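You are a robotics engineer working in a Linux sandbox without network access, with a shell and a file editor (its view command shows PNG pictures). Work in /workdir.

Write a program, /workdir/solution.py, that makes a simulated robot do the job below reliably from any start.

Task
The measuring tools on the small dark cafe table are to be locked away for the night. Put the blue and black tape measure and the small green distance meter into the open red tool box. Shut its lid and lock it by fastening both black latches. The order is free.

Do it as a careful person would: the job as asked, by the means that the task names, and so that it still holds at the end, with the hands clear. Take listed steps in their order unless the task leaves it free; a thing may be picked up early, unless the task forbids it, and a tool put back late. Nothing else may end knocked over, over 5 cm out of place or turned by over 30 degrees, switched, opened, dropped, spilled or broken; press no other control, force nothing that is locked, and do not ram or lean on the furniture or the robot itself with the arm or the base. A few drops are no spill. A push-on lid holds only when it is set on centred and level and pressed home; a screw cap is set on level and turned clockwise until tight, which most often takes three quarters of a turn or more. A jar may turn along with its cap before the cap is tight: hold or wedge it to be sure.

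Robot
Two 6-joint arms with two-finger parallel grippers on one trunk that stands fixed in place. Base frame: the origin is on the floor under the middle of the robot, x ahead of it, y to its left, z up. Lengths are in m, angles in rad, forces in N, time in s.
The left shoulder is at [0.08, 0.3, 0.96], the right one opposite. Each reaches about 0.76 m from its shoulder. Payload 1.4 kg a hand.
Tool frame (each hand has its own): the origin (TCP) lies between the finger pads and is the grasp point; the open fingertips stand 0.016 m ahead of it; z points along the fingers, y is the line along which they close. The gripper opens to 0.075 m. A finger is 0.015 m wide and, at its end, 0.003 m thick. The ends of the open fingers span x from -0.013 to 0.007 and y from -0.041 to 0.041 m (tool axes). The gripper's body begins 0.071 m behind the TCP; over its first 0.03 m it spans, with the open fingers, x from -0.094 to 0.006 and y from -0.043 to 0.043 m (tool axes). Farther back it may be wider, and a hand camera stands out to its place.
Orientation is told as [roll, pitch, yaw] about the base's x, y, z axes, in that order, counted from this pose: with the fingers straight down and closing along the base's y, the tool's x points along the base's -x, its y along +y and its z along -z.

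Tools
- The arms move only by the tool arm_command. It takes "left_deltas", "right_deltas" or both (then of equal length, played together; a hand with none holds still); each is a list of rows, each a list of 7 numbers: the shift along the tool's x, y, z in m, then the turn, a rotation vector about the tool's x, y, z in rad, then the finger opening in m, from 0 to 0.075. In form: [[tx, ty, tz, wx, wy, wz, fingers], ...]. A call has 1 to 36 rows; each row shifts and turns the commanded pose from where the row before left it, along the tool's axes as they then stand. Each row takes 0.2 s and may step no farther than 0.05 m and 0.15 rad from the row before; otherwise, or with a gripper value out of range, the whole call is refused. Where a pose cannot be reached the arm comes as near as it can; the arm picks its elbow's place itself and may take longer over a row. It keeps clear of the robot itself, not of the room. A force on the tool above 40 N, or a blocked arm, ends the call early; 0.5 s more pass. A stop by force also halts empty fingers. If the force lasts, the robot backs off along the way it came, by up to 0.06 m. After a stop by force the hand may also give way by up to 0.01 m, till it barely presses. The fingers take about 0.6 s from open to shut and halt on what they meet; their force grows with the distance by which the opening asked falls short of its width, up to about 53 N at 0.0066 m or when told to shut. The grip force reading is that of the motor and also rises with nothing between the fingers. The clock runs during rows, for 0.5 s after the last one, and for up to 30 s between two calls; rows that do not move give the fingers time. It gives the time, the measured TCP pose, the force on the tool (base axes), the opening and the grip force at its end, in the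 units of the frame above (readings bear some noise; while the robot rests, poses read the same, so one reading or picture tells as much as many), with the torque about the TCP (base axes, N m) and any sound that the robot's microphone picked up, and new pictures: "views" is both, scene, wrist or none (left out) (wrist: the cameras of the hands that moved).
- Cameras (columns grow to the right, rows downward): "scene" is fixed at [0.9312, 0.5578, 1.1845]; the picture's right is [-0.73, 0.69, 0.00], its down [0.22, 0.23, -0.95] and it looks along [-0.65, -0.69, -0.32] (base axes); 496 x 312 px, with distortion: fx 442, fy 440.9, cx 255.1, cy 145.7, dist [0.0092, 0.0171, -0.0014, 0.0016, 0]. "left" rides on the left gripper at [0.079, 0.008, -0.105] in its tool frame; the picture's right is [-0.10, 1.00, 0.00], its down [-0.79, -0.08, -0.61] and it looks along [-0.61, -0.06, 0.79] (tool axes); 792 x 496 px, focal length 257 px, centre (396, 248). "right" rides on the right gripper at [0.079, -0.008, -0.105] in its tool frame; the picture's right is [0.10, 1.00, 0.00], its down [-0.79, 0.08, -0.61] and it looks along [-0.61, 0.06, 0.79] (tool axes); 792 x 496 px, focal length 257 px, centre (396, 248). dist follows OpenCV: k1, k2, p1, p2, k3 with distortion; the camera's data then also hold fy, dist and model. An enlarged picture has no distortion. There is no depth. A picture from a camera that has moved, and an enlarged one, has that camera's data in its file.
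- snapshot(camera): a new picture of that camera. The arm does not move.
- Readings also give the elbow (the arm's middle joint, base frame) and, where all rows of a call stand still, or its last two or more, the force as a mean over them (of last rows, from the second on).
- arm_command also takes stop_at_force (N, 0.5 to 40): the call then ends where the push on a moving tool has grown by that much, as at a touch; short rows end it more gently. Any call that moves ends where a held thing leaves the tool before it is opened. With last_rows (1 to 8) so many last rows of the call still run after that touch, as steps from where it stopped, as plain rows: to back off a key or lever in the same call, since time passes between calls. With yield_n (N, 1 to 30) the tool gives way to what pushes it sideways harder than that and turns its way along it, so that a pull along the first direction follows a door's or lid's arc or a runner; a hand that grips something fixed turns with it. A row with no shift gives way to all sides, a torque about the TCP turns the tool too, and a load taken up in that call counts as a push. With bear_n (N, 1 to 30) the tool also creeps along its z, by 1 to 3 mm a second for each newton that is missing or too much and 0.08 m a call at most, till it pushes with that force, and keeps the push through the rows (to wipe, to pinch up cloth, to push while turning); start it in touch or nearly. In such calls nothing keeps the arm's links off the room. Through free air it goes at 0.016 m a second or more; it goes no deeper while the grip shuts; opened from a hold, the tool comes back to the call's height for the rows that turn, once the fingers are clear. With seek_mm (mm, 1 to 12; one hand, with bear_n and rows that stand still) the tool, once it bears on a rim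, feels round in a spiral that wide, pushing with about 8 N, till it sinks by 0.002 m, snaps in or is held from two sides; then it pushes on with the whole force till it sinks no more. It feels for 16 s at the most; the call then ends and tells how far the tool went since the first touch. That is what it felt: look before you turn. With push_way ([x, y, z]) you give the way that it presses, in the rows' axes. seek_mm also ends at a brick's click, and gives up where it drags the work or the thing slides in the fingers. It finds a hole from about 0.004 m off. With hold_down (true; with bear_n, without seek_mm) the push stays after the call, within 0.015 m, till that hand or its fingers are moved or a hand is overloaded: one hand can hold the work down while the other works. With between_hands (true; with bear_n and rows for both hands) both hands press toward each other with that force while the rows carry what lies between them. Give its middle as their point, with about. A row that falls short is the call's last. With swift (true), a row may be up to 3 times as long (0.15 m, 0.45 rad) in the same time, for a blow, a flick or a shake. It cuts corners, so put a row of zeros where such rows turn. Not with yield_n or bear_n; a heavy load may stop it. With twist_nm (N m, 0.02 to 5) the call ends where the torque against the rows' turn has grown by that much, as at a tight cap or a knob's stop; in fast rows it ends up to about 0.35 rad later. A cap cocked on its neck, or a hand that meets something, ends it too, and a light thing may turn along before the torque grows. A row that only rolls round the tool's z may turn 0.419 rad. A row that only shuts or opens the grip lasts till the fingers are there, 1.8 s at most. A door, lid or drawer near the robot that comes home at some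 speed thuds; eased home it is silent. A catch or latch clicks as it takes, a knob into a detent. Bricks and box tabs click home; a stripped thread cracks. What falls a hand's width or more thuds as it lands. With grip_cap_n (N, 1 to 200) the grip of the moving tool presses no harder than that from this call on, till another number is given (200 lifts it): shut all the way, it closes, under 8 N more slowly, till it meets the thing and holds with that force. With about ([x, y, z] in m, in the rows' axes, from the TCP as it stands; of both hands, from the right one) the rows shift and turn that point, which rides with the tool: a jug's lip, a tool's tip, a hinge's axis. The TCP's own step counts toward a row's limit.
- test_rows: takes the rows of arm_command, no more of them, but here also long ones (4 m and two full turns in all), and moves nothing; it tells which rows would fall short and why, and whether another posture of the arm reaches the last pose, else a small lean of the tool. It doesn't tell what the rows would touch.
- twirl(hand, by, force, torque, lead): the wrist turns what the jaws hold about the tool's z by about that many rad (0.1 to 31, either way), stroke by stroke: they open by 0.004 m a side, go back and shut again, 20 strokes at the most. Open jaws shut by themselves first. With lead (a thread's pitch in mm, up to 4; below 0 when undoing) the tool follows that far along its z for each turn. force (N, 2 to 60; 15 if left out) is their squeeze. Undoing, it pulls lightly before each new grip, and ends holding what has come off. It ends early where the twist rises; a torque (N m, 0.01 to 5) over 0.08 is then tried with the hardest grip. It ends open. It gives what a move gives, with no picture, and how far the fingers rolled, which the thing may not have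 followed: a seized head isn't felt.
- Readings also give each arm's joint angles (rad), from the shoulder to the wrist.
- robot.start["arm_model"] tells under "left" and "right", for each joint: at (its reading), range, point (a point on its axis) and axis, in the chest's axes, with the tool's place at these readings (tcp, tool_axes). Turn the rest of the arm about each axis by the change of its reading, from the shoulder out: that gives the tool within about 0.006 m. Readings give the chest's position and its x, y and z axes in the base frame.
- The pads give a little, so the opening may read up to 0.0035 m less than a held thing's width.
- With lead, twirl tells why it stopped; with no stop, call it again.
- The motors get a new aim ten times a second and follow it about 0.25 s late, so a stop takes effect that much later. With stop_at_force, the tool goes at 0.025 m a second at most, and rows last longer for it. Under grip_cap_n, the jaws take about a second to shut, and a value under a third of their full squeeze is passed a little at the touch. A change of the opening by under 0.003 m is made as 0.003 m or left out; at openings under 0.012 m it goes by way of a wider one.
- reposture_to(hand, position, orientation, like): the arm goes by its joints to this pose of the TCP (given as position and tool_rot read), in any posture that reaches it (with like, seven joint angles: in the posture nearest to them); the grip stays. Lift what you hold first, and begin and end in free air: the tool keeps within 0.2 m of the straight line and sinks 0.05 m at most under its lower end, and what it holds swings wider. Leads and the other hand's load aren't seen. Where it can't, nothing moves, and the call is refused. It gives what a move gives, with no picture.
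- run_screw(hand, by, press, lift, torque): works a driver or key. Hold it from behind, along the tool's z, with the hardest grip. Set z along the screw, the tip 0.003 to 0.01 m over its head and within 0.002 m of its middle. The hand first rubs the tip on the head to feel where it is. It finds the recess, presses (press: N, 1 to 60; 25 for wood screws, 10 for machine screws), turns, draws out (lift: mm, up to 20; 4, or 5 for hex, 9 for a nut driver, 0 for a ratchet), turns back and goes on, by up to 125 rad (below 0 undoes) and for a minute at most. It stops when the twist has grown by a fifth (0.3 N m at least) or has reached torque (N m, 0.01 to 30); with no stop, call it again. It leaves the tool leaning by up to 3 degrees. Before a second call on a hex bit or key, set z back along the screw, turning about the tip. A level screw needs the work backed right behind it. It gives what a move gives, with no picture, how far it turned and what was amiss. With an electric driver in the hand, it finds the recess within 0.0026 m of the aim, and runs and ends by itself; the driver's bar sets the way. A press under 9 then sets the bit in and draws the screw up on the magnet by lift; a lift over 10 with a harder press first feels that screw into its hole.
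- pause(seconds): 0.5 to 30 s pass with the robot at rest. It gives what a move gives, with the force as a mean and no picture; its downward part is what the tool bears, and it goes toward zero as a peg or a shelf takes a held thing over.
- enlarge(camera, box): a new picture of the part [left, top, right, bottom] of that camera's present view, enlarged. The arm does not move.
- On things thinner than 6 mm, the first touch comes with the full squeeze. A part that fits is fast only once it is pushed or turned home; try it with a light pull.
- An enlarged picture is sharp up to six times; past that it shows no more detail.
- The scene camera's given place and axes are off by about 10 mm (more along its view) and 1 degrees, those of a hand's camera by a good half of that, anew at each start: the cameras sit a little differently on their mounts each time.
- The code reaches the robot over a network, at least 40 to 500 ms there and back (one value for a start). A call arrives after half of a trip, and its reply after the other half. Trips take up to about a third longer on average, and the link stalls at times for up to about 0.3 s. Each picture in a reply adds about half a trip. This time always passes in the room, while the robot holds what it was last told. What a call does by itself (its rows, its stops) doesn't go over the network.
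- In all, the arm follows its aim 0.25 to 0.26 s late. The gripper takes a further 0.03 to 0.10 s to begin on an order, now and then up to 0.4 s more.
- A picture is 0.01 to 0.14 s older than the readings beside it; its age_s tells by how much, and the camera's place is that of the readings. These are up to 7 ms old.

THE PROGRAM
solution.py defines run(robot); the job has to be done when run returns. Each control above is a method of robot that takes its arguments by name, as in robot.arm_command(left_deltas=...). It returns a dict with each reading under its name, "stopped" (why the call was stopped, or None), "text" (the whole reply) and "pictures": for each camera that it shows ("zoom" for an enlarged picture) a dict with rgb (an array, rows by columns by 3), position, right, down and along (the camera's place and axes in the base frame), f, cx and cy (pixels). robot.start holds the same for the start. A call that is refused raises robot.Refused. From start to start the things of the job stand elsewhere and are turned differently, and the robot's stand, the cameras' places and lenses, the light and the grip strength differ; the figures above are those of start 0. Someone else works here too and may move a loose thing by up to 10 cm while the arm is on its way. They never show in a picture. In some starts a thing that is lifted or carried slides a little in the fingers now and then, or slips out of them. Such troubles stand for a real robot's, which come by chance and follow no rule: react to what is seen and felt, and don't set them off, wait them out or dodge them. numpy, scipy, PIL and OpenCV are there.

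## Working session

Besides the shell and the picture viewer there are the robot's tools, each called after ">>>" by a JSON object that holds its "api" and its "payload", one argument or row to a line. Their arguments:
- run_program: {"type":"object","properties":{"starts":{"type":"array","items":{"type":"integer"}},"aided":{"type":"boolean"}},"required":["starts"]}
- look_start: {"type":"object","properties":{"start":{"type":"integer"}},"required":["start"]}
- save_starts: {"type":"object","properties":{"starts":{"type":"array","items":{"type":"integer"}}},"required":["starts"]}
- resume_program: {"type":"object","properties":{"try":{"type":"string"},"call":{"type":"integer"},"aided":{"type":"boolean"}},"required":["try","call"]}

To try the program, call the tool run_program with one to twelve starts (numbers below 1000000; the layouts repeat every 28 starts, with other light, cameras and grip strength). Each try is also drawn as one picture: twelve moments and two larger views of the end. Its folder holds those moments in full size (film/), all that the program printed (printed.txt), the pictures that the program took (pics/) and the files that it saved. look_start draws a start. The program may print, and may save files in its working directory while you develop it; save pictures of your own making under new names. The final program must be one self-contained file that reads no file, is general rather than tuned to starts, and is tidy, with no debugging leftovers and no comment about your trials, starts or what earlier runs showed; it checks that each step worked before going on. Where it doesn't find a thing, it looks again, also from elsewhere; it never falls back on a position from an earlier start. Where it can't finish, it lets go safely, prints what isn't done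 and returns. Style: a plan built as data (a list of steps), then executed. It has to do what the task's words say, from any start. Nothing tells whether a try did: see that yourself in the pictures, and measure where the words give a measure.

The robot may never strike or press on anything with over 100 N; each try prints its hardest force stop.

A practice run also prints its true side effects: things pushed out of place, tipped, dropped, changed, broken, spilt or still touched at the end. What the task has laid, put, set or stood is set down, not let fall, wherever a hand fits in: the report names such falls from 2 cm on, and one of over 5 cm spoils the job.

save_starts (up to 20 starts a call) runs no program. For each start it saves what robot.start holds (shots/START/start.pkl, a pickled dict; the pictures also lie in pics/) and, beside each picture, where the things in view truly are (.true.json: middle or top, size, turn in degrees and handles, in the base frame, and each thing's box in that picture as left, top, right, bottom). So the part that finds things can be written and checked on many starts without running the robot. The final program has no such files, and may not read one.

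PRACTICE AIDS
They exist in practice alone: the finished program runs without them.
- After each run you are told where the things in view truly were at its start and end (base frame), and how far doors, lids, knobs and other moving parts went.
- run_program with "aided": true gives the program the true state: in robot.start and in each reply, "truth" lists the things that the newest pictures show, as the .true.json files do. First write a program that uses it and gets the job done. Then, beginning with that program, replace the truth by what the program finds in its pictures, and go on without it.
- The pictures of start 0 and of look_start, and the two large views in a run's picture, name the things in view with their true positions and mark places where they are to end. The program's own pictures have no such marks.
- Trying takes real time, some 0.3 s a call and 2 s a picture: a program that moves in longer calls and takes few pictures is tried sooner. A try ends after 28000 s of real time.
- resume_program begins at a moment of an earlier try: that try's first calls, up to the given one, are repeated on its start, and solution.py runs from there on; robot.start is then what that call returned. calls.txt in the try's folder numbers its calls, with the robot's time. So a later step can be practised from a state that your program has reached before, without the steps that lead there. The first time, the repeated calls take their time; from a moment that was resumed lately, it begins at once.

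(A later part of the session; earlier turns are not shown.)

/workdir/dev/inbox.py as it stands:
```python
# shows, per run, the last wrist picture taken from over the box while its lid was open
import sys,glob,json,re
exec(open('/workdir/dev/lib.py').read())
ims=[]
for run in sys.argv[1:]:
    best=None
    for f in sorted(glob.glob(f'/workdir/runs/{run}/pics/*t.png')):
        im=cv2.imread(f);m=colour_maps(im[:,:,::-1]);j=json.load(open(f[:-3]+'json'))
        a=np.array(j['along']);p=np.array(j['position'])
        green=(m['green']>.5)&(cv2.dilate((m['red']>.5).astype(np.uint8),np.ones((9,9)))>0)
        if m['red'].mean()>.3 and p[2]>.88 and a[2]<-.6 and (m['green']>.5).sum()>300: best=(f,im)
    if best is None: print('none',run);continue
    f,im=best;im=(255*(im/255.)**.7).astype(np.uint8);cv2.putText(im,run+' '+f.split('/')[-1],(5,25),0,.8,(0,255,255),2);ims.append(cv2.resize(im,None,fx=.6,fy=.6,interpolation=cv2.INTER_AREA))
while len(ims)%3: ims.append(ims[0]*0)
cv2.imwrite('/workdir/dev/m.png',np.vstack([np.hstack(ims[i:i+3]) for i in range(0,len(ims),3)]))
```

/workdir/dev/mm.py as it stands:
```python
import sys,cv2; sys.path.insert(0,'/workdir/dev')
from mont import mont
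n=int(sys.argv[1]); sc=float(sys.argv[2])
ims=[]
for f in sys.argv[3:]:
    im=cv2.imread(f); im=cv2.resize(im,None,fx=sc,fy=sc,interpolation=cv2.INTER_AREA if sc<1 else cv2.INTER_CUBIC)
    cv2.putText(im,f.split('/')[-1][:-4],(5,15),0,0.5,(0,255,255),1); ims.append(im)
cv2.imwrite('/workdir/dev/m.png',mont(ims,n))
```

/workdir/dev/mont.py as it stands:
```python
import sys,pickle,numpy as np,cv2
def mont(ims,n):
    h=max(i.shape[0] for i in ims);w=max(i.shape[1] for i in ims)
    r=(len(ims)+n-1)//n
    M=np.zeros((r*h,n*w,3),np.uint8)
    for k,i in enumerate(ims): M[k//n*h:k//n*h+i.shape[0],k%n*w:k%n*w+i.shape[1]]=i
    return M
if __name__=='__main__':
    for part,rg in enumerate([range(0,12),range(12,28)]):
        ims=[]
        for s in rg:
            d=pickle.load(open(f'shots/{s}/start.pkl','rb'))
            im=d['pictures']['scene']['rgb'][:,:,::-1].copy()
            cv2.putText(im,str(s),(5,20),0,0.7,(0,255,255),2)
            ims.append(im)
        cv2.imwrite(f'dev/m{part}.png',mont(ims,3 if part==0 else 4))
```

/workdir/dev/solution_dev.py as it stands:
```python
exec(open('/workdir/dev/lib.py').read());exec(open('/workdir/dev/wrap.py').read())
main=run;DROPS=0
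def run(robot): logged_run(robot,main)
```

View /workdir/dev/m.png

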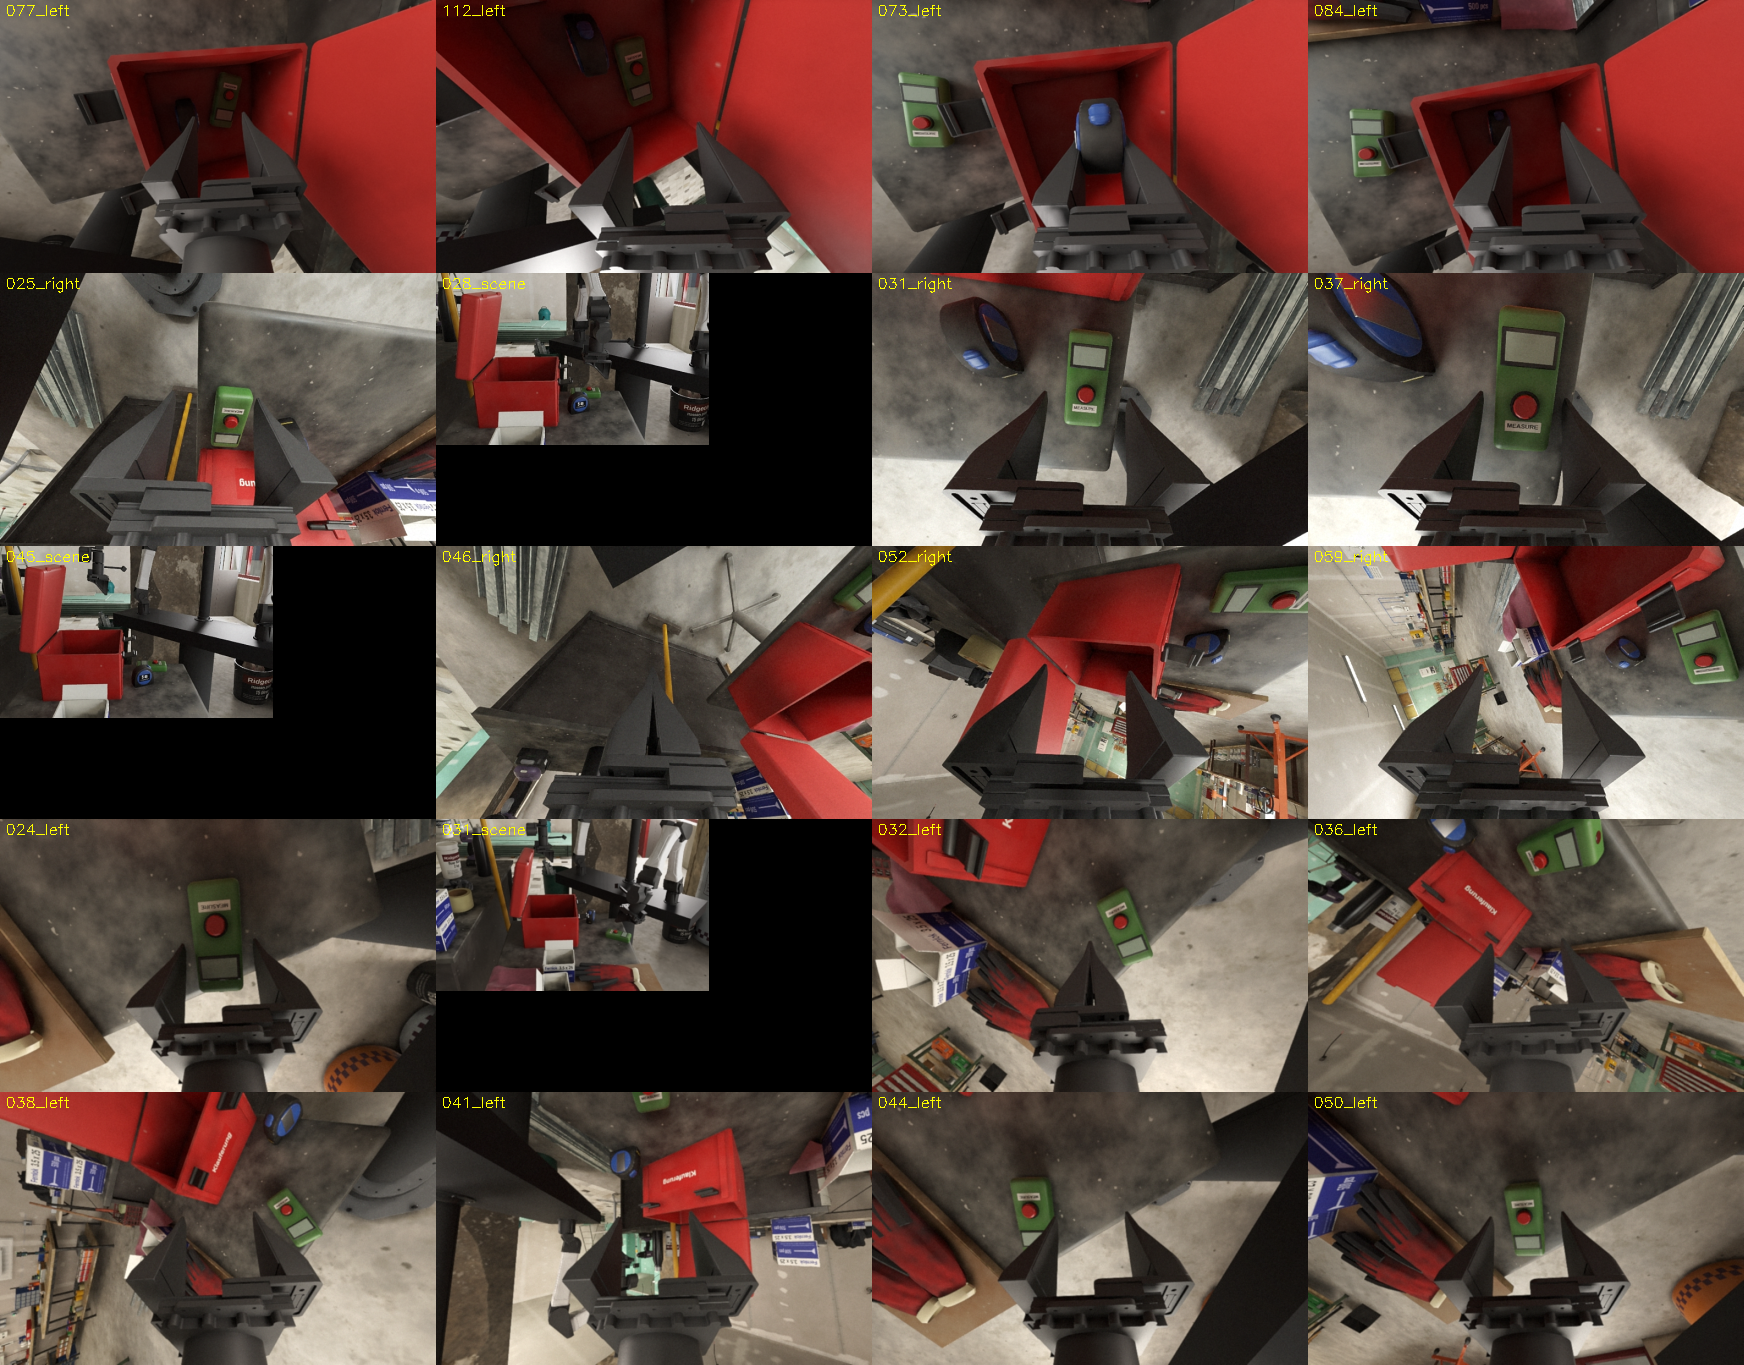

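>>> {"api": "run_program", "payload": {
  "starts": [3011,3012,3013,3014,3015,3016,3017,3018,3019,3020]
}}

```text
start 3011: the program ran to its end; ended at 254 s after 115 calls; force stops 0; side effects: none; picture: runs/040_start3011/film.png
truly, at the start (base frame, m): tape measure middle [0.253, 0.11, 0.768], turned 16.0 degrees; laser distance meter middle [0.402, 0.12, 0.749], turned -110.0 degrees; red tool box lid middle [0.615, -0.162, 1.009], turned to 78.0 degrees (shut 0.0, open 100.0); red tool box first latch middle [0.477, 0.077, 0.863], turned to 80.0 degrees (shut 0.0, open 80.0); red tool box second latch middle [0.375, -0.024, 0.863], turned to 80.0 degrees (shut 0.0, open 80.0); measure key middle [0.388, 0.125, 0.768], slid to -0.0 (shut 0.0, open 0.004); work glove middle [0.614, 0.3, 0.764]; red tool box middle [0.53, -0.078, 0.81], turned -135.0 degrees; work glove middle [0.692, 0.379, 0.764]; board screw middle [0.69, 0.181, 0.759], turned 41.0 degrees; open screw box middle [0.715, 0.164, 0.809], turned 135.0 degrees; chipboard offcut middle [0.732, 0.279, 0.743], turned 137.0 degrees; open screw box middle [0.82, 0.242, 0.804], turned -130.0 degrees; crumpled cloth middle [0.723, -0.595, 0.902], turned 165.0 degrees
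truly, at the end (base frame, m): tape measure middle [0.556, -0.017, 0.774], turned -146.0 degrees; laser distance meter middle [0.533, -0.126, 0.755], turned -132.0 degrees; red tool box lid middle [0.53, -0.077, 0.911], turned to -0.0 degrees (shut 0.0, open 100.0); red tool box first latch middle [0.49, 0.064, 0.885], turned to 0.0 degrees (shut 0.0, open 80.0); red tool box second latch middle [0.389, -0.038, 0.885], turned to 0.0 degrees (shut 0.0, open 80.0); black flask middle [0.507, -0.709, 1.015], turned 135.0 degrees
truly, parts that move: red tool box lid turns from 0 (shut) to 100 (open) degrees: 78 at the start, -0 to 78 on the way, -0 at the end; red tool box first latch turns from 0 (shut) to 80 (open) degrees: 80 at the start, 0 to 80 on the way, 0 at the end; red tool box second latch turns from 0 (shut) to 80 (open) degrees: 80 at the start, -0 to 80 on the way, 0 at the end; measure key slides from 0 (shut) to 4 (open) mm: -0 at the start, -0 to -0 on the way, -0 at the end
Both tools are in the box, its lid is shut and both latches are fastened.

start 3012: the program ran to its end; ended at 257 s after 133 calls; force stops 0; side effects: none; picture: runs/040_start3012/film.png
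truly, at the start (base frame, m): tape measure middle [0.258, 0.129, 0.768], turned 129.0 degrees; laser distance meter middle [0.405, 0.118, 0.749], turned 113.0 degrees; red tool box lid middle [0.615, -0.162, 1.009], turned to 78.0 degrees (shut 0.0, open 100.0); red tool box first latch middle [0.477, 0.077, 0.863], turned to 80.0 degrees (shut 0.0, open 80.0); red tool box second latch middle [0.375, -0.024, 0.863], turned to 80.0 degrees (shut 0.0, open 80.0); measure key middle [0.419, 0.124, 0.768], slid to -0.0 (shut 0.0, open 0.004); work glove middle [0.614, 0.3, 0.764]; red tool box middle [0.53, -0.078, 0.81], turned -135.0 degrees; work glove middle [0.692, 0.379, 0.764]; open screw box middle [0.715, 0.164, 0.809], turned 135.0 degrees; chipboard offcut middle [0.732, 0.279, 0.743], turned 137.0 degrees; open screw box middle [0.82, 0.242, 0.804], turned -130.0 degrees; black flask middle [0.507, -0.709, 1.015], turned 135.0 degrees; crumpled cloth middle [0.723, -0.595, 0.902], turned 165.0 degrees
truly, at the end (base frame, m): tape measure middle [0.526, 0.008, 0.774], turned 100.0 degrees; red tool box lid middle [0.53, -0.077, 0.911], turned to -0.0 degrees (shut 0.0, open 100.0); red tool box first latch middle [0.49, 0.064, 0.885], turned to 0.0 degrees (shut 0.0, open 80.0); red tool box second latch middle [0.389, -0.038, 0.885], turned to 0.1 degrees (shut 0.0, open 80.0); black flask middle [0.507, -0.709, 1.015], turned 135.0 degrees
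truly, parts that move: red tool box lid turns from 0 (shut) to 100 (open) degrees: 78 at the start, -0 to 78 on the way, -0 at the end; red tool box first latch turns from 0 (shut) to 80 (open) degrees: 80 at the start, -0 to 80 on the way, 0 at the end; red tool box second latch turns from 0 (shut) to 80 (open) degrees: 80 at the start, 0.1 to 80 on the way, 0.1 at the end; measure key slides from 0 (shut) to 4 (open) mm: -0 at the start, -0 to -0 on the way, -0 at the end
put the tape measure into the box: the tape measure is no longer where it was
put the tape measure into the box: the tape measure is no longer where it was
put the tape measure into the box: the tape measure is no longer where it was
Both tools are in the box, its lid is shut and both latches are fastened.

start 3013: the program ran to its end; ended at 248 s after 112 calls; force stops 0; side effects: none; picture: runs/040_start3013/film.png
truly, at the start (base frame, m): tape measure middle [0.35, 0.07, 0.768], turned -108.0 degrees; laser distance meter middle [0.355, 0.204, 0.749], turned 125.0 degrees; red tool box lid middle [0.615, -0.162, 1.009], turned to 78.0 degrees (shut 0.0, open 100.0); red tool box first latch middle [0.477, 0.077, 0.863], turned to 80.0 degrees (shut 0.0, open 80.0); red tool box second latch middle [0.375, -0.024, 0.863], turned to 80.0 degrees (shut 0.0, open 80.0); measure key middle [0.367, 0.212, 0.768], slid to -0.0 (shut 0.0, open 0.004); work glove middle [0.614, 0.3, 0.764]; red tool box middle [0.53, -0.078, 0.81], turned -135.0 degrees; work glove middle [0.692, 0.379, 0.764]; open screw box middle [0.715, 0.164, 0.809], turned 135.0 degrees; chipboard offcut middle [0.732, 0.279, 0.743], turned 137.0 degrees; open screw box middle [0.82, 0.242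, 0.804], turned -130.0 degrees; black flask middle [0.507, -0.709, 1.015], turned 135.0 degrees; crumpled cloth middle [0.723, -0.595, 0.902], turned 165.0 degrees
truly, at the end (base frame, m): tape measure middle [0.548, -0.019, 0.774], turned 49.0 degrees; red tool box lid middle [0.53, -0.077, 0.911], turned to -0.0 degrees (shut 0.0, open 100.0); red tool box first latch middle [0.49, 0.064, 0.885], turned to 0.0 degrees (shut 0.0, open 80.0); red tool box second latch middle [0.389, -0.038, 0.885], turned to 0.0 degrees (shut 0.0, open 80.0); black flask middle [0.507, -0.709, 1.015], turned 135.0 degrees
truly, parts that move: red tool box lid turns from 0 (shut) to 100 (open) degrees: 78 at the start, -0 to 78 on the way, -0 at the end; red tool box first latch turns from 0 (shut) to 80 (open) degrees: 80 at the start, 0 to 80 on the way, 0 at the end; red tool box second latch turns from 0 (shut) to 80 (open) degrees: 80 at the start, -0 to 80 on the way, 0 at the end; measure key slides from 0 (shut) to 4 (open) mm: -0 at the start, -0 to -0 on the way, -0 at the end
Both tools are in the box, its lid is shut and both latches are fastened.

start 3014: the program ran to its end; ended at 245 s after 131 calls; force stops 0; side effects: none; picture: runs/040_start3014/film.png
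truly, at the start (base frame, m): tape measure middle [0.398, -0.028, 0.768], turned -23.0 degrees; laser distance meter middle [0.414, 0.168, 0.749], turned 144.0 degrees; red tool box lid middle [0.65, -0.198, 1.009], turned to 78.0 degrees (shut 0.0, open 100.0); red tool box first latch middle [0.512, 0.042, 0.863], turned to 80.0 degrees (shut 0.0, open 80.0); red tool box second latch middle [0.411, -0.06, 0.863], turned to 80.0 degrees (shut 0.0, open 80.0); measure key middle [0.422, 0.18, 0.768], slid to -0.0 (shut 0.0, open 0.004); red tool box middle [0.566, -0.113, 0.81], turned -135.0 degrees; work glove middle [0.65, 0.265, 0.764]; work glove middle [0.728, 0.344, 0.764]; chipboard offcut middle [0.767, 0.244, 0.743], turned 137.0 degrees; open screw box middle [0.751, 0.128, 0.809], turned 135.0 degrees
truly, at the end (base frame, m): tape measure middle [0.557, -0.167, 0.774], turned -45.0 degrees; laser distance meter middle [0.615, -0.094, 0.755], turned 48.0 degrees; red tool box lid middle [0.565, -0.113, 0.911], turned to -0.0 degrees (shut 0.0, open 100.0); red tool box first latch middle [0.526, 0.029, 0.885], turned to 0.0 degrees (shut 0.0, open 80.0); red tool box second latch middle [0.424, -0.073, 0.885], turned to 0.1 degrees (shut 0.0, open 80.0)
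truly, parts that move: red tool box lid turns from 0 (shut) to 100 (open) degrees: 78 at the start, -0 to 78 on the way, -0 at the end; red tool box first latch turns from 0 (shut) to 80 (open) degrees: 80 at the start, -0 to 80 on the way, 0 at the end; red tool box second latch turns from 0 (shut) to 80 (open) degrees: 80 at the start, 0.1 to 80 on the way, 0.1 at the end; measure key slides from 0 (shut) to 4 (open) mm: -0 at the start, -0 to -0 on the way, -0 at the end
Both tools are in the box, its lid is shut and both latches are fastened.

start 3015: the program ran to its end; ended at 266 s after 140 calls; force stops 0; side effects: none; picture: runs/040_start3015/film.png
truly, at the start (base frame, m): tape measure middle [0.326, 0.18, 0.768], turned -125.0 degrees; laser distance meter middle [0.425, 0.151, 0.749], turned 107.0 degrees; red tool box lid middle [0.65, -0.127, 1.009], turned to 78.0 degrees (shut 0.0, open 100.0); red tool box first latch middle [0.512, 0.113, 0.863], turned to 80.0 degrees (shut 0.0, open 80.0); red tool box second latch middle [0.411, 0.011, 0.863], turned to 80.0 degrees (shut 0.0, open 80.0); measure key middle [0.439, 0.155, 0.768], slid to -0.0 (shut 0.0, open 0.004); work glove middle [0.65, 0.335, 0.764]; red tool box middle [0.566, -0.042, 0.81], turned -135.0 degrees; work glove middle [0.728, 0.415, 0.764]; open screw box middle [0.751, 0.199, 0.809], turned 135.0 degrees; chipboard offcut middle [0.767, 0.315, 0.743], turned 137.0 degrees; black flask middle [0.542, -0.674, 1.015], turned 135.0 degrees; masking tape roll middle [0.841, -0.361, 0.888], turned 135.0 degrees; crumpled cloth middle [0.759, -0.559, 0.902], turned 165.0 degrees; masking tape roll middle [0.841, -0.361, 0.924], turned 135.0 degrees
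truly, at the end (base frame, m): tape measure middle [0.584, 0.024, 0.774], turned 39.0 degrees; red tool box lid middle [0.566, -0.042, 0.911], turned to -0.0 degrees (shut 0.0, open 100.0); red tool box first latch middle [0.526, 0.1, 0.885], turned to 0.0 degrees (shut 0.0, open 80.0); red tool box second latch middle [0.424, -0.002, 0.885], turned to 0.0 degrees (shut 0.0, open 80.0); black flask middle [0.542, -0.674, 1.015], turned 135.0 degrees
truly, parts that move: red tool box lid turns from 0 (shut) to 100 (open) degrees: 78 at the start, -0 to 78 on the way, -0 at the end; red tool box first latch turns from 0 (shut) to 80 (open) degrees: 80 at the start, -0 to 80 on the way, 0 at the end; red tool box second latch turns from 0 (shut) to 80 (open) degrees: 80 at the start, -0 to 80 on the way, 0 at the end; measure key slides from 0 (shut) to 4 (open) mm: -0 at the start, -0 to -0 on the way, -0 at the end
put the distance meter into the box: the distance meter slipped out
Both tools are in the box, its lid is shut and both latches are fastened.

start 3016: the program ran to its end; ended at 265 s after 114 calls; force stops 0; side effects: none; picture: runs/040_start3016/film.png
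truly, at the start (base frame, m): tape measure middle [0.338, 0.062, 0.768], turned 16.0 degrees; laser distance meter middle [0.397, 0.17, 0.749], turned 105.0 degrees; red tool box lid middle [0.615, -0.162, 1.009], turned to 78.0 degrees (shut 0.0, open 100.0); red tool box first latch middle [0.477, 0.077, 0.863], turned to 80.0 degrees (shut 0.0, open 80.0); red tool box second latch middle [0.375, -0.024, 0.863], turned to 80.0 degrees (shut 0.0, open 80.0); measure key middle [0.412, 0.174, 0.768], slid to -0.0 (shut 0.0, open 0.004); work glove middle [0.614, 0.3, 0.764]; red tool box middle [0.53, -0.078, 0.81], turned -135.0 degrees; work glove middle [0.692, 0.379, 0.764]; open screw box middle [0.715, 0.164, 0.809], turned 135.0 degrees; chipboard offcut middle [0.732, 0.279, 0.743], turned 137.0 degrees; masking tape roll middle [0.806, -0.396, 0.888], turned 135.0 degrees; masking tape roll middle [0.806, -0.396, 0.924], turned 135.0 degrees; open screw box middle [0.82, 0.242, 0.804], turned -130.0 degrees; black flask middle [0.507, -0.709, 1.015], turned 135.0 degrees; crumpled cloth middle [0.723, -0.595, 0.902], turned 165.0 degrees
truly, at the end (base frame, m): tape measure middle [0.551, -0.011, 0.774], turned 40.0 degrees; red tool box lid middle [0.53, -0.077, 0.911], turned to -0.0 degrees (shut 0.0, open 100.0); red tool box first latch middle [0.49, 0.064, 0.885], turned to 0.0 degrees (shut 0.0, open 80.0); red tool box second latch middle [0.389, -0.038, 0.885], turned to 0.0 degrees (shut 0.0, open 80.0); black flask middle [0.507, -0.709, 1.015], turned 135.0 degrees
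truly, parts that move: red tool box lid turns from 0 (shut) to 100 (open) degrees: 78 at the start, -0 to 78 on the way, -0 at the end; red tool box first latch turns from 0 (shut) to 80 (open) degrees: 80 at the start, 0 to 80 on the way, 0 at the end; red tool box second latch turns from 0 (shut) to 80 (open) degrees: 80 at the start, 0 to 80 on the way, 0 at the end; measure key slides from 0 (shut) to 4 (open) mm: -0 at the start, -0 to -0 on the way, -0 at the end
Both tools are in the box, its lid is shut and both latches are fastened.

start 3017: the program ran to its end; ended at 265 s after 116 calls; force stops 0; side effects: none; picture: runs/040_start3017/film.png
truly, at the start (base frame, m): tape measure middle [0.352, 0.066, 0.768], turned -97.0 degrees; laser distance meter middle [0.323, 0.161, 0.749], turned -51.0 degrees; red tool box lid middle [0.615, -0.162, 1.009], turned to 78.0 degrees (shut 0.0, open 100.0); red tool box first latch middle [0.477, 0.077, 0.863], turned to 80.0 degrees (shut 0.0, open 80.0); red tool box second latch middle [0.375, -0.024, 0.863], turned to 80.0 degrees (shut 0.0, open 80.0); measure key middle [0.311, 0.151, 0.768], slid to -0.0 (shut 0.0, open 0.004); work glove middle [0.614, 0.3, 0.764]; red tool box middle [0.53, -0.078, 0.81], turned -135.0 degrees; work glove middle [0.692, 0.379, 0.764]; open screw box middle [0.715, 0.164, 0.809], turned 135.0 degrees; chipboard offcut middle [0.732, 0.279, 0.743], turned 137.0 degrees; open screw box middle [0.82, 0.242, 0.804], turned -130.0 degrees; black flask middle [0.507, -0.709, 1.015], turned 135.0 degrees; crumpled cloth middle [0.723, -0.595, 0.902], turned 165.0 degrees
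truly, at the end (base frame, m): tape measure middle [0.545, -0.025, 0.774], turned 43.0 degrees; laser distance meter middle [0.518, -0.14, 0.755], turned -9.0 degrees; red tool box lid middle [0.53, -0.077, 0.911], turned to -0.0 degrees (shut 0.0, open 100.0); red tool box first latch middle [0.49, 0.064, 0.885], turned to 0.0 degrees (shut 0.0, open 80.0); red tool box second latch middle [0.389, -0.038, 0.885], turned to 0.0 degrees (shut 0.0, open 80.0); black flask middle [0.507, -0.709, 1.015], turned 135.0 degrees
truly, parts that move: red tool box lid turns from 0 (shut) to 100 (open) degrees: 78 at the start, -0 to 78 on the way, -0 at the end; red tool box first latch turns from 0 (shut) to 80 (open) degrees: 80 at the start, 0 to 80 on the way, 0 at the end; red tool box second latch turns from 0 (shut) to 80 (open) degrees: 80 at the start, 0 to 80 on the way, 0 at the end; measure key slides from 0 (shut) to 4 (open) mm: -0 at the start, -0 to -0 on the way, -0 at the end
Both tools are in the box, its lid is shut and both latches are fastened.

start 3018: the program ran to its end; ended at 358 s after 161 calls; force stops 0; side effects: none; picture: runs/040_start3018/film.png
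truly, at the start (base frame, m): tape measure middle [0.253, 0.061, 0.768], turned -129.0 degrees; laser distance meter middle [0.46, 0.095, 0.749], turned -23.0 degrees; red tool box lid middle [0.65, -0.198, 1.009], turned to 78.0 degrees (shut 0.0, open 100.0); red tool box first latch middle [0.512, 0.042, 0.863], turned to 80.0 degrees (shut 0.0, open 80.0); red tool box second latch middle [0.411, -0.06, 0.863], turned to 80.0 degrees (shut 0.0, open 80.0); measure key middle [0.454, 0.081, 0.768], slid to -0.0 (shut 0.0, open 0.004); red tool box middle [0.566, -0.113, 0.81], turned -135.0 degrees; work glove middle [0.65, 0.265, 0.764]; work glove middle [0.728, 0.344, 0.764]; chipboard offcut middle [0.767, 0.244, 0.743], turned 137.0 degrees; open screw box middle [0.751, 0.128, 0.809], turned 135.0 degrees
truly, at the end (base frame, m): tape measure middle [0.596, -0.083, 0.774], turned -49.0 degrees; red tool box lid middle [0.565, -0.113, 0.911], turned to -0.0 degrees (shut 0.0, open 100.0); red tool box first latch middle [0.526, 0.029, 0.885], turned to 0.0 degrees (shut 0.0, open 80.0); red tool box second latch middle [0.424, -0.073, 0.885], turned to 0.1 degrees (shut 0.0, open 80.0)
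truly, parts that move: red tool box lid turns from 0 (shut) to 100 (open) degrees: 78 at the start, -0 to 78 on the way, -0 at the end; red tool box first latch turns from 0 (shut) to 80 (open) degrees: 80 at the start, 0 to 80 on the way, 0 at the end; red tool box second latch turns from 0 (shut) to 80 (open) degrees: 80 at the start, 0.1 to 80 on the way, 0.1 at the end; measure key slides from 0 (shut) to 4 (open) mm: -0 at the start, -0 to -0 on the way, -0 at the end
put the distance meter into the box: the distance meter slipped out
Both tools are in the box, its lid is shut and both latches are fastened.

start 3019: the program ran to its end; ended at 232 s after 113 calls; force stops 0; side effects: none; picture: runs/040_start3019/film.png
truly, at the start (base frame, m): tape measure middle [0.285, -0.016, 0.768], turned -67.0 degrees; laser distance meter middle [0.4, 0.095, 0.749], turned -98.0 degrees; red tool box lid middle [0.58, -0.198, 1.009], turned to 78.0 degrees (shut 0.0, open 100.0); red tool box first latch middle [0.442, 0.042, 0.863], turned to 80.0 degrees (shut 0.0, open 80.0); red tool box second latch middle [0.34, -0.06, 0.863], turned to 80.0 degrees (shut 0.0, open 80.0); work glove middle [0.579, 0.265, 0.764]; measure key middle [0.385, 0.097, 0.768], slid to -0.0 (shut 0.0, open 0.004); red tool box middle [0.495, -0.113, 0.81], turned -135.0 degrees; work glove middle [0.657, 0.344, 0.764]; chipboard offcut middle [0.697, 0.244, 0.743], turned 137.0 degrees; open screw box middle [0.68, 0.128, 0.809], turned 135.0 degrees; open screw box middle [0.784, 0.207, 0.804], turned -130.0 degrees
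truly, at the end (base frame, m): tape measure middle [0.481, -0.053, 0.774], turned 89.0 degrees; laser distance meter middle [0.491, -0.166, 0.755], turned -135.0 degrees; red tool box lid middle [0.494, -0.113, 0.911], turned to -0.0 degrees (shut 0.0, open 100.0); red tool box first latch middle [0.454, 0.029, 0.885], turned to 0.0 degrees (shut 0.0, open 80.0); red tool box second latch middle [0.353, -0.073, 0.885], turned to 0.0 degrees (shut 0.0, open 80.0); black flask middle [0.472, -0.745, 1.015], turned 135.0 degrees; red tool box middle [0.495, -0.113, 0.81], turned -135.0 degrees; work glove middle [0.579, 0.265, 0.764]
truly, parts that move: red tool box lid turns from 0 (shut) to 100 (open) degrees: 78 at the start, -0 to 78 on the way, -0 at the end; red tool box first latch turns from 0 (shut) to 80 (open) degrees: 80 at the start, 0 to 80 on the way, 0 at the end; red tool box second latch turns from 0 (shut) to 80 (open) degrees: 80 at the start, -0 to 80 on the way, 0 at the end; measure key slides from 0 (shut) to 4 (open) mm: -0 at the start, -0 to -0 on the way, -0 at the end
Both tools are in the box, its lid is shut and both latches are fastened.

start 3020: the program ran to its end; ended at 263 s after 113 calls; force stops 0; side effects: none; picture: runs/040_start3020/film.png
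truly, at the start (base frame, m): tape measure middle [0.262, 0.083, 0.768], turned 70.0 degrees; laser distance meter middle [0.298, 0.215, 0.749], turned -178.0 degrees; red tool box lid middle [0.58, -0.127, 1.009], turned to 78.0 degrees (shut 0.0, open 100.0); red tool box first latch middle [0.442, 0.113, 0.863], turned to 80.0 degrees (shut 0.0, open 80.0); red tool box second latch middle [0.34, 0.011, 0.863], turned to 80.0 degrees (shut 0.0, open 80.0); measure key middle [0.298, 0.23, 0.768], slid to -0.0 (shut 0.0, open 0.004); work glove middle [0.579, 0.335, 0.764]; red tool box middle [0.495, -0.042, 0.81], turned -135.0 degrees; work glove middle [0.657, 0.415, 0.764]; open screw box middle [0.68, 0.199, 0.809], turned 135.0 degrees; chipboard offcut middle [0.697, 0.315, 0.743], turned 137.0 degrees; masking tape roll middle [0.771, -0.361, 0.888], turned 135.0 degrees; masking tape roll middle [0.771, -0.361, 0.924], turned 135.0 degrees; crumpled cloth middle [0.688, -0.559, 0.902], turned 165.0 degrees; open screw box middle [0.784, 0.277, 0.804], turned -130.0 degrees; black flask middle [0.472, -0.674, 1.015], turned 135.0 degrees
truly, at the end (base frame, m): tape measure middle [0.51, 0.016, 0.774], turned -115.0 degrees; laser distance meter middle [0.499, -0.098, 0.755], turned 170.0 degrees; red tool box lid middle [0.495, -0.043, 0.911], turned to -0.0 degrees (shut 0.0, open 100.0); red tool box first latch middle [0.454, 0.098, 0.885], turned to 0.0 degrees (shut 0.0, open 80.0); red tool box second latch middle [0.354, -0.005, 0.885], turned to 0.0 degrees (shut 0.0, open 80.0); black flask middle [0.472, -0.674, 1.015], turned 135.0 degrees; work glove middle [0.579, 0.335, 0.764]
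truly, parts that move: red tool box lid turns from 0 (shut) to 100 (open) degrees: 78 at the start, -0 to 78 on the way, -0 at the end; red tool box first latch turns from 0 (shut) to 80 (open) degrees: 80 at the start, 0 to 80 on the way, 0 at the end; red tool box second latch turns from 0 (shut) to 80 (open) degrees: 80 at the start, -0 to 80 on the way, 0 at the end; measure key slides from 0 (shut) to 4 (open) mm: -0 at the start, -0 to -0 on the way, -0 at the end
Both tools are in the box, its lid is shut and both latches are fastened.
```

```bash
cd /workdir && for s in 3012 3013 3015 3016 3018; do ls runs/040_start$s/pics/*.png | xargs -n1 basename | sed 's/.png//;s/_left/l/;s/_right/r/;s/_scene/S/' | tr '\n' ' '; echo; done; python3 dev/inbox.py 040_start30{12,13,15,16,18}
```

```text
000l 000r 000S 001r 002l 003S 005l 008l 011l 016r 019r 022r 024r 027S 028r 029S 031r 034S 035r 036S 039r 040S 041r 042S 044r 048r 050r 052r 054r 061r 072r 076l 078l 081l 083l 090l 100l 107r 113r 114S 126l 128l 135l 138l 141l 143l 150l 154l 
000l 000r 000S 001r 002l 003S 005l 008l 011l 017l 019l 021l 024l 030l 032S 043l 048l 051l 054l 056l 058l 064l 075l 079r 082r 084r 087r 093r 094S 105l 107l 113l 117l 119l 122l 128l 133l 
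000l 000r 000S 001r 002l 003S 005l 008l 011l 012l 013S 018l 021l 024l 026l 029l 031l 037l 048l 052l 054l 056l 059l 066S 067l 071l 073l 076l 079l 081l 083l 085l 092l 102l 106r 108r 111r 113r 114S 120r 121S 132l 134l 141l 144l 147l 149l 156l 161l 
000l 000r 000S 001r 002l 003S 006l 008l 011l 017l 021l 023l 025l 028l 035l 046l 051l 053l 055l 058l 063l 064S 075l 080r 083r 085r 088r 094r 095S 107l 109l 116l 120l 122l 125l 130l 135l 
000l 000r 000S 001r 002l 003S 005l 008l 011l 017l 019l 021l 024l 033S 034l 038l 040l 043l 046l 048l 050l 053l 059l 060S 067l 071r 074r 077r 079r 082r 084r 086r 088r 098r 108r 112r 116r 118r 120r 122r 128r 138r 143r 149r 150S 160l 163l 169l 173l 175l 177l 184l 187l 
```

View /workdir/dev/m.png

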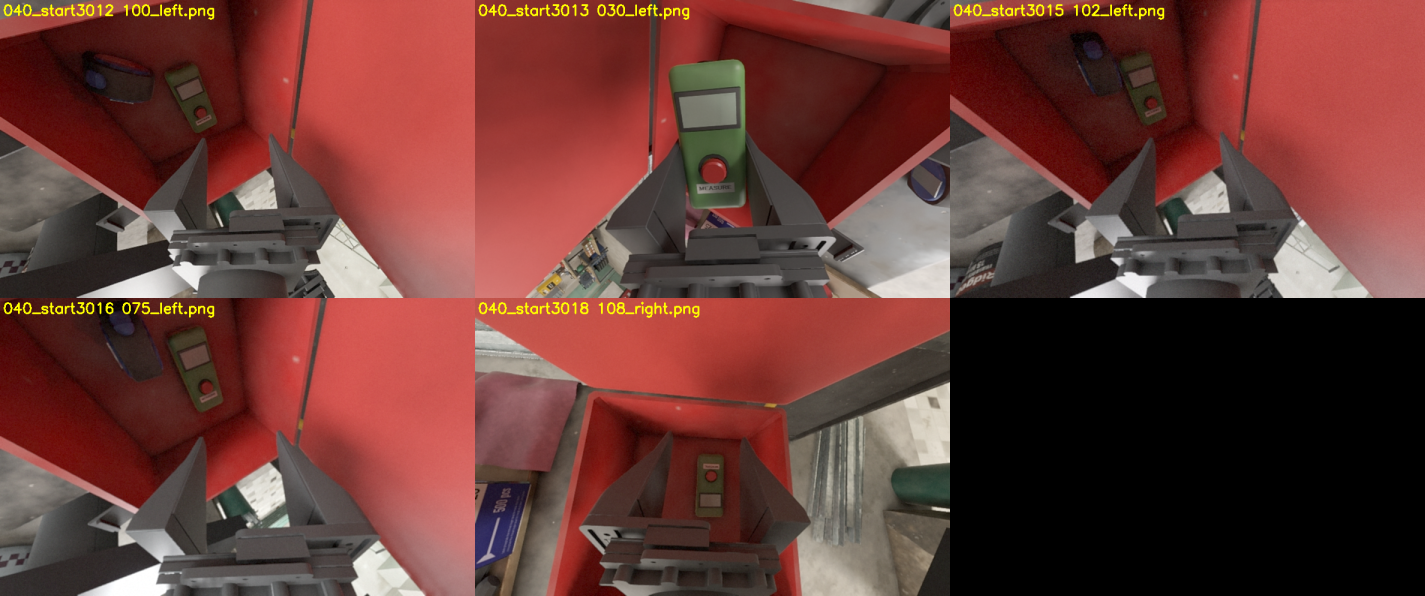

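```bash
cd /workdir && R=runs/040_start; python3 dev/mm.py 4 0.55 ${R}3013/pics/043_left.png ${R}3012/pics/{003_scene,022_right,024_right,027_scene,028_right,031_right,035_right,039_right,041_right,044_right,048_right}.png
```

```text
(no output)
```

View /workdir/dev/m.png

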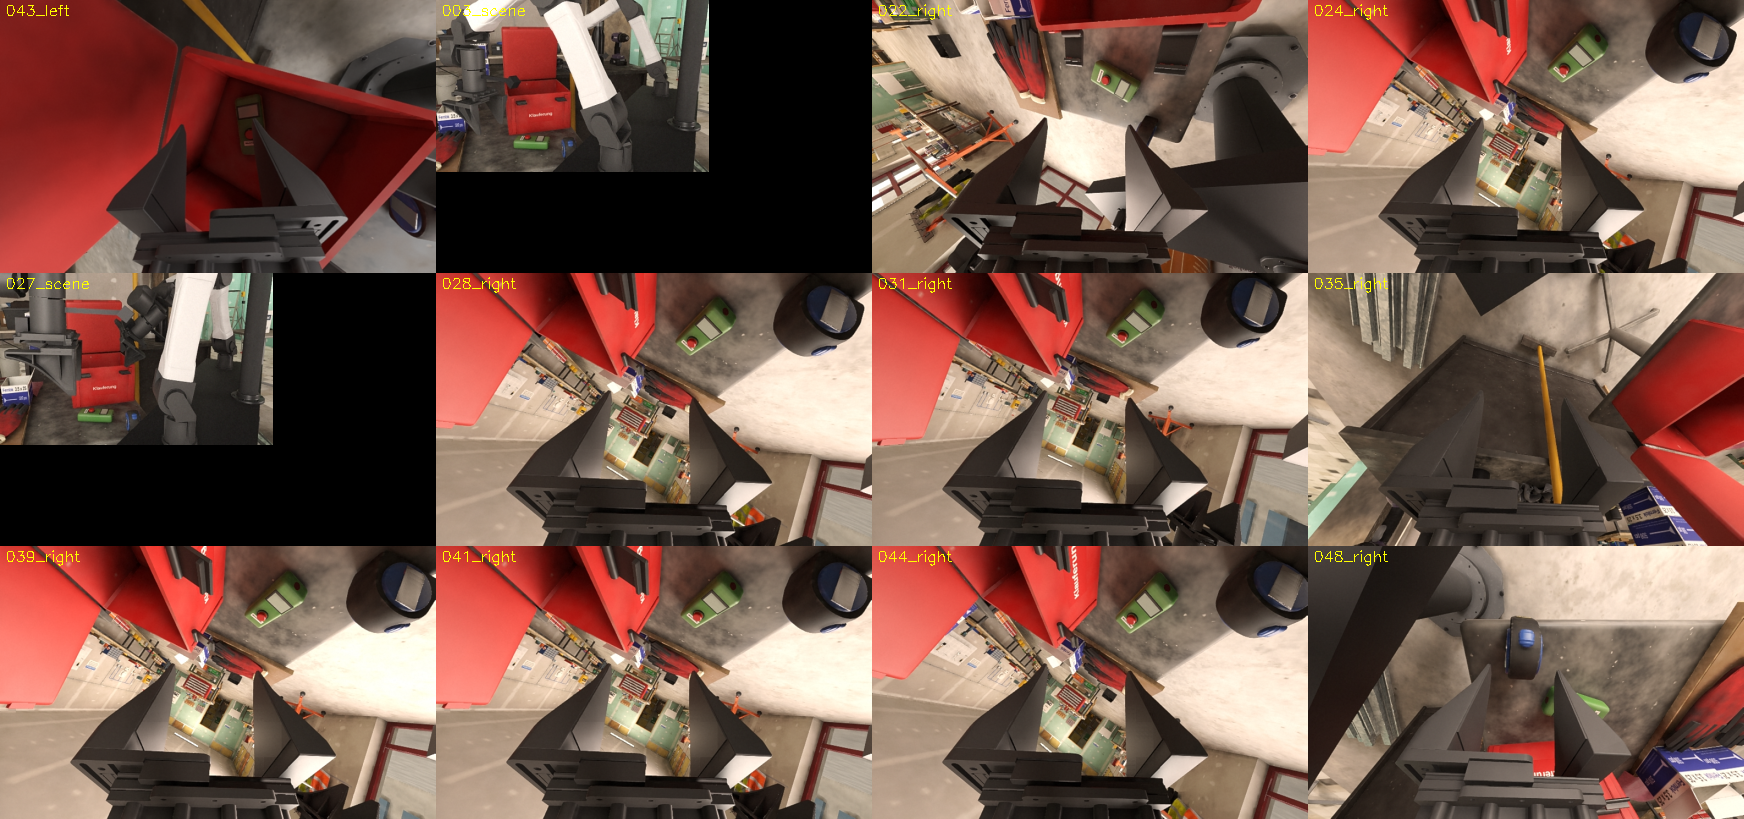

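```bash
cd /workdir && cp dev/solution_dev.py solution.py && grep -n "def plan_look" -A32 src/d_plan.py && grep -n "def tape_measure" -B2 -A32 src/b_solid.py && grep -n "class Thing" -A40 src/b_solid.py
```

```text
150:def plan_look(world, hand, obstacles, now, target, wish):
151-    """A posture in open air from which a hand's camera has a clear view of a point and the box."""
152-    arm, lens = world.arm(hand), world.lenses[hand]
153-    body = Body(arm, WIDE)
154-    corners = carry(world.box(), BOX_BODY.corners)
155-    blinds = box_obstacles(world, True) + lid_obstacles(world, world.lid) + latch_obstacles(world)
156-
157-    def off_view(eyes, points, border):
158-        ahead = carry(inverse(eyes), points)
159-        u, v = np.moveaxis(lens.pixels(ahead) - lens.centre, -1, 0) / lens.focal
160-        beyond = np.max([np.abs(u) - 1.5, -0.93 - v, v + 0.13 - 0.9 * np.maximum(np.abs(u) - 0.5, 0)], 0)
161-        return np.clip(beyond / border + 1, 0, 3) + 3 * (ahead[..., 2] < 0.05)
162-
163-    def cost(q):
164-        eyes = arm.forward(q) @ world.mounts[hand]
165-        costs = (off_view(eyes, [target], 0.3)[:, 0] + np.minimum(off_view(eyes, corners, 0.1), 1).mean(1)
166-                 + 2 * np.clip(1 - sight_gap(blinds, eyes[:, :3, 3], target) / 0.015, 0, 2)
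167-                 + 0.5 * np.linalg.norm((q - now) * JOINT_REACH, axis=1) + wish(q, eyes[:, :3, 3]))
168-        hopeful = costs < 4
169-        costs[hopeful] += 12 * body.crowding(q[hopeful], obstacles, 0.011)
170-        return costs + 100 * ~hopeful
171-
172-    return explore(cost, (-0.4, -0.5, 0.6, -0.8, 0.7, -1.9), (1.4, 1.2, 2.3, 1.45, 2.4, 1.9))[1]
173-
174-
175-def level_frame(thing):
176-    """A frame in a thing's middle with z up and y across it, and its half sizes in that frame."""
177-    up = np.argmax(np.abs(thing.pose[2, :3]))
178-    across = min((k for k in range(3) if k != up), key=lambda k: thing.half[k])
179-    z = np.eye(3)[up] * np.sign(thing.pose[2, up])
180-    axes = np.c_[np.cross(np.eye(3)[across], z), np.eye(3)[across], z]
181-    return pose((0, 0, 0), axes), np.abs(axes.T) @ thing.half
182-
123-
124-
125:def tape_measure():
126-    """A dark case that stands on edge, with a blue button and two blue discs, under a label and a clip."""
127-    foot = [(x, y, -0.0335) for x in (-0.034, 0.034) for y in (-0.014, 0.014)]
128-    case = Solid(np.vstack([wheel(0.034, -0.013, 0.013), wheel(0.032, -0.016, 0.016), foot]))
129-    patches = [(Solid(wheel(0.027, s * 0.016, s * 0.0175)), True, s * Y, 0.012) for s in (-1, 1)]
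130-    patches.append((plain_block((-0.019, -0.0175, -0.0115), (0.019, -0.017, 0.0105)), False, -Y, 0.02))
131-    patches.append((plain_block((-0.011, 0.0175, -0.021), (0.011, 0.019, 0.024)), False, Y, 0.012))
132-    shoulder = pose((0.022, 0, 0.028), about(Y, 0.45) @ about(X, np.pi / 2))
133-    patches.append((Solid(carry(shoulder, wheel(0.009, -0.001, 0.001))), True, shoulder[:3, 1], 0.015))
134-    return Thing('tape measure', 'blue', (0.036, 0.0175, 0.0335), 0.0, case, False, patches,
135-                 [np.eye(3), about(X, np.pi / 2), about(X, -np.pi / 2)])
136-
137-
138-def distance_meter():
139-    """A green block with a display, a label and a key on its top."""
140-    half = np.array([0.0575, 0.025, 0.014])
141-    patches = [(plain_block((x0, -width, 0.0139), (x1, width, top)), False, Z, 0.014)
142-               for x0, x1, width, top in ((-0.0425, -0.018, 0.02, 0.0141), (0.0255, 0.0365, 0.015, 0.0141),
143-                                          (0.004, 0.025, 0.0095, 0.023))]
144-    return Thing('distance meter', 'green', half, 0.01, rounded_block(-half, half, 0.008), True, patches,
145-                 [np.eye(3), about(X, np.pi), about(X, np.pi / 2), about(X, -np.pi / 2)])
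100:class Thing:
101-    """A thing to be packed: its shape, where its colour shows, and where it is known to be.
102-
103-    Its frame lies in its middle, with x along its length and z up as it stands. Each patch is
104-    (solid, coloured or not, outward direction, distance of its plane from the middle).
105-    """
106-
107-    def __init__(self, name, colour, half, knob, body, coloured, patches, rests):
108-        self.name, self.colour, self.half, self.knob = name, colour, np.array(half), knob
109-        self.body, self.coloured, self.patches, self.rests = body, coloured, patches, rests
110-        self.least_area = 1200 if coloured else 330
111-        self.hull, self.pose, self.plainly_seen = plain_block(-self.half, self.half), None, False
112-
113-    def resting(self, floor, rest, x, y, heading):
114-        """Its poses when it lies on a level floor on one of its sides."""
115-        height = floor + np.abs(rest[2]) @ self.half
116-        return pose(np.stack(np.broadcast_arrays(x, y, height), -1), about(Z, heading) @ rest)
117-
118-    def layers(self, eye):
119-        """Its solids from back to front as seen from the eye, and whether each is coloured."""
120-        behind = [patch[:2] for patch in self.patches if eye @ patch[2] <= patch[3] and patch[1]]
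121-        before = [patch[:2] for patch in self.patches if eye @ patch[2] > patch[3]]
122-        return behind + [(self.body, self.coloured)] + before
123-
124-
125-def tape_measure():
126-    """A dark case that stands on edge, with a blue button and two blue discs, under a label and a clip."""
127-    foot = [(x, y, -0.0335) for x in (-0.034, 0.034) for y in (-0.014, 0.014)]
128-    case = Solid(np.vstack([wheel(0.034, -0.013, 0.013), wheel(0.032, -0.016, 0.016), foot]))
129-    patches = [(Solid(wheel(0.027, s * 0.016, s * 0.0175)), True, s * Y, 0.012) for s in (-1, 1)]
130-    patches.append((plain_block((-0.019, -0.0175, -0.0115), (0.019, -0.017, 0.0105)), False, -Y, 0.02))
131-    patches.append((plain_block((-0.011, 0.0175, -0.021), (0.011, 0.019, 0.024)), False, Y, 0.012))
132-    shoulder = pose((0.022, 0, 0.028), about(Y, 0.45) @ about(X, np.pi / 2))
133-    patches.append((Solid(carry(shoulder, wheel(0.009, -0.001, 0.001))), True, shoulder[:3, 1], 0.015))
134-    return Thing('tape measure', 'blue', (0.036, 0.0175, 0.0335), 0.0, case, False, patches,
135-                 [np.eye(3), about(X, np.pi / 2), about(X, -np.pi / 2)])
136-
137-
138-def distance_meter():
139-    """A green block with a display, a label and a key on its top."""
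140-    half = np.array([0.0575, 0.025, 0.014])
```

>>> {"api": "run_program", "payload": {
  "starts": [3012],
  "aided": true
}}

```text
start 3012: the program ran to its end; ended at 238 s after 113 calls; force stops 0; side effects: none; picture: runs/041_start3012/film.png
truly, at the start (base frame, m): tape measure middle [0.258, 0.129, 0.768], turned 129.0 degrees; laser distance meter middle [0.405, 0.118, 0.749], turned 113.0 degrees; red tool box lid middle [0.615, -0.162, 1.009], turned to 78.0 degrees (shut 0.0, open 100.0); red tool box first latch middle [0.477, 0.077, 0.863], turned to 80.0 degrees (shut 0.0, open 80.0); red tool box second latch middle [0.375, -0.024, 0.863], turned to 80.0 degrees (shut 0.0, open 80.0); measure key middle [0.419, 0.124, 0.768], slid to -0.0 (shut 0.0, open 0.004); work glove middle [0.614, 0.3, 0.764]; red tool box middle [0.53, -0.078, 0.81], turned -135.0 degrees; work glove middle [0.692, 0.379, 0.764]; open screw box middle [0.715, 0.164, 0.809], turned 135.0 degrees; chipboard offcut middle [0.732, 0.279, 0.743], turned 137.0 degrees; open screw box middle [0.82, 0.242, 0.804], turned -130.0 degrees; black flask middle [0.507, -0.709, 1.015], turned 135.0 degrees; crumpled cloth middle [0.723, -0.595, 0.902], turned 165.0 degrees
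truly, at the end (base frame, m): tape measure middle [0.556, -0.013, 0.774], turned 42.0 degrees; red tool box lid middle [0.53, -0.077, 0.911], turned to -0.0 degrees (shut 0.0, open 100.0); red tool box first latch middle [0.49, 0.064, 0.885], turned to 0.0 degrees (shut 0.0, open 80.0); red tool box second latch middle [0.389, -0.038, 0.885], turned to 0.1 degrees (shut 0.0, open 80.0); black flask middle [0.507, -0.709, 1.015], turned 135.0 degrees
truly, parts that move: red tool box lid turns from 0 (shut) to 100 (open) degrees: 78 at the start, -0 to 78 on the way, -0 at the end; red tool box first latch turns from 0 (shut) to 80 (open) degrees: 80 at the start, -0 to 80 on the way, 0 at the end; red tool box second latch turns from 0 (shut) to 80 (open) degrees: 80 at the start, 0.1 to 80 on the way, 0.1 at the end; measure key slides from 0 (shut) to 4 (open) mm: -0 at the start, -0 to -0 on the way, -0 at the end
Both tools are in the box, its lid is shut and both latches are fastened.
```

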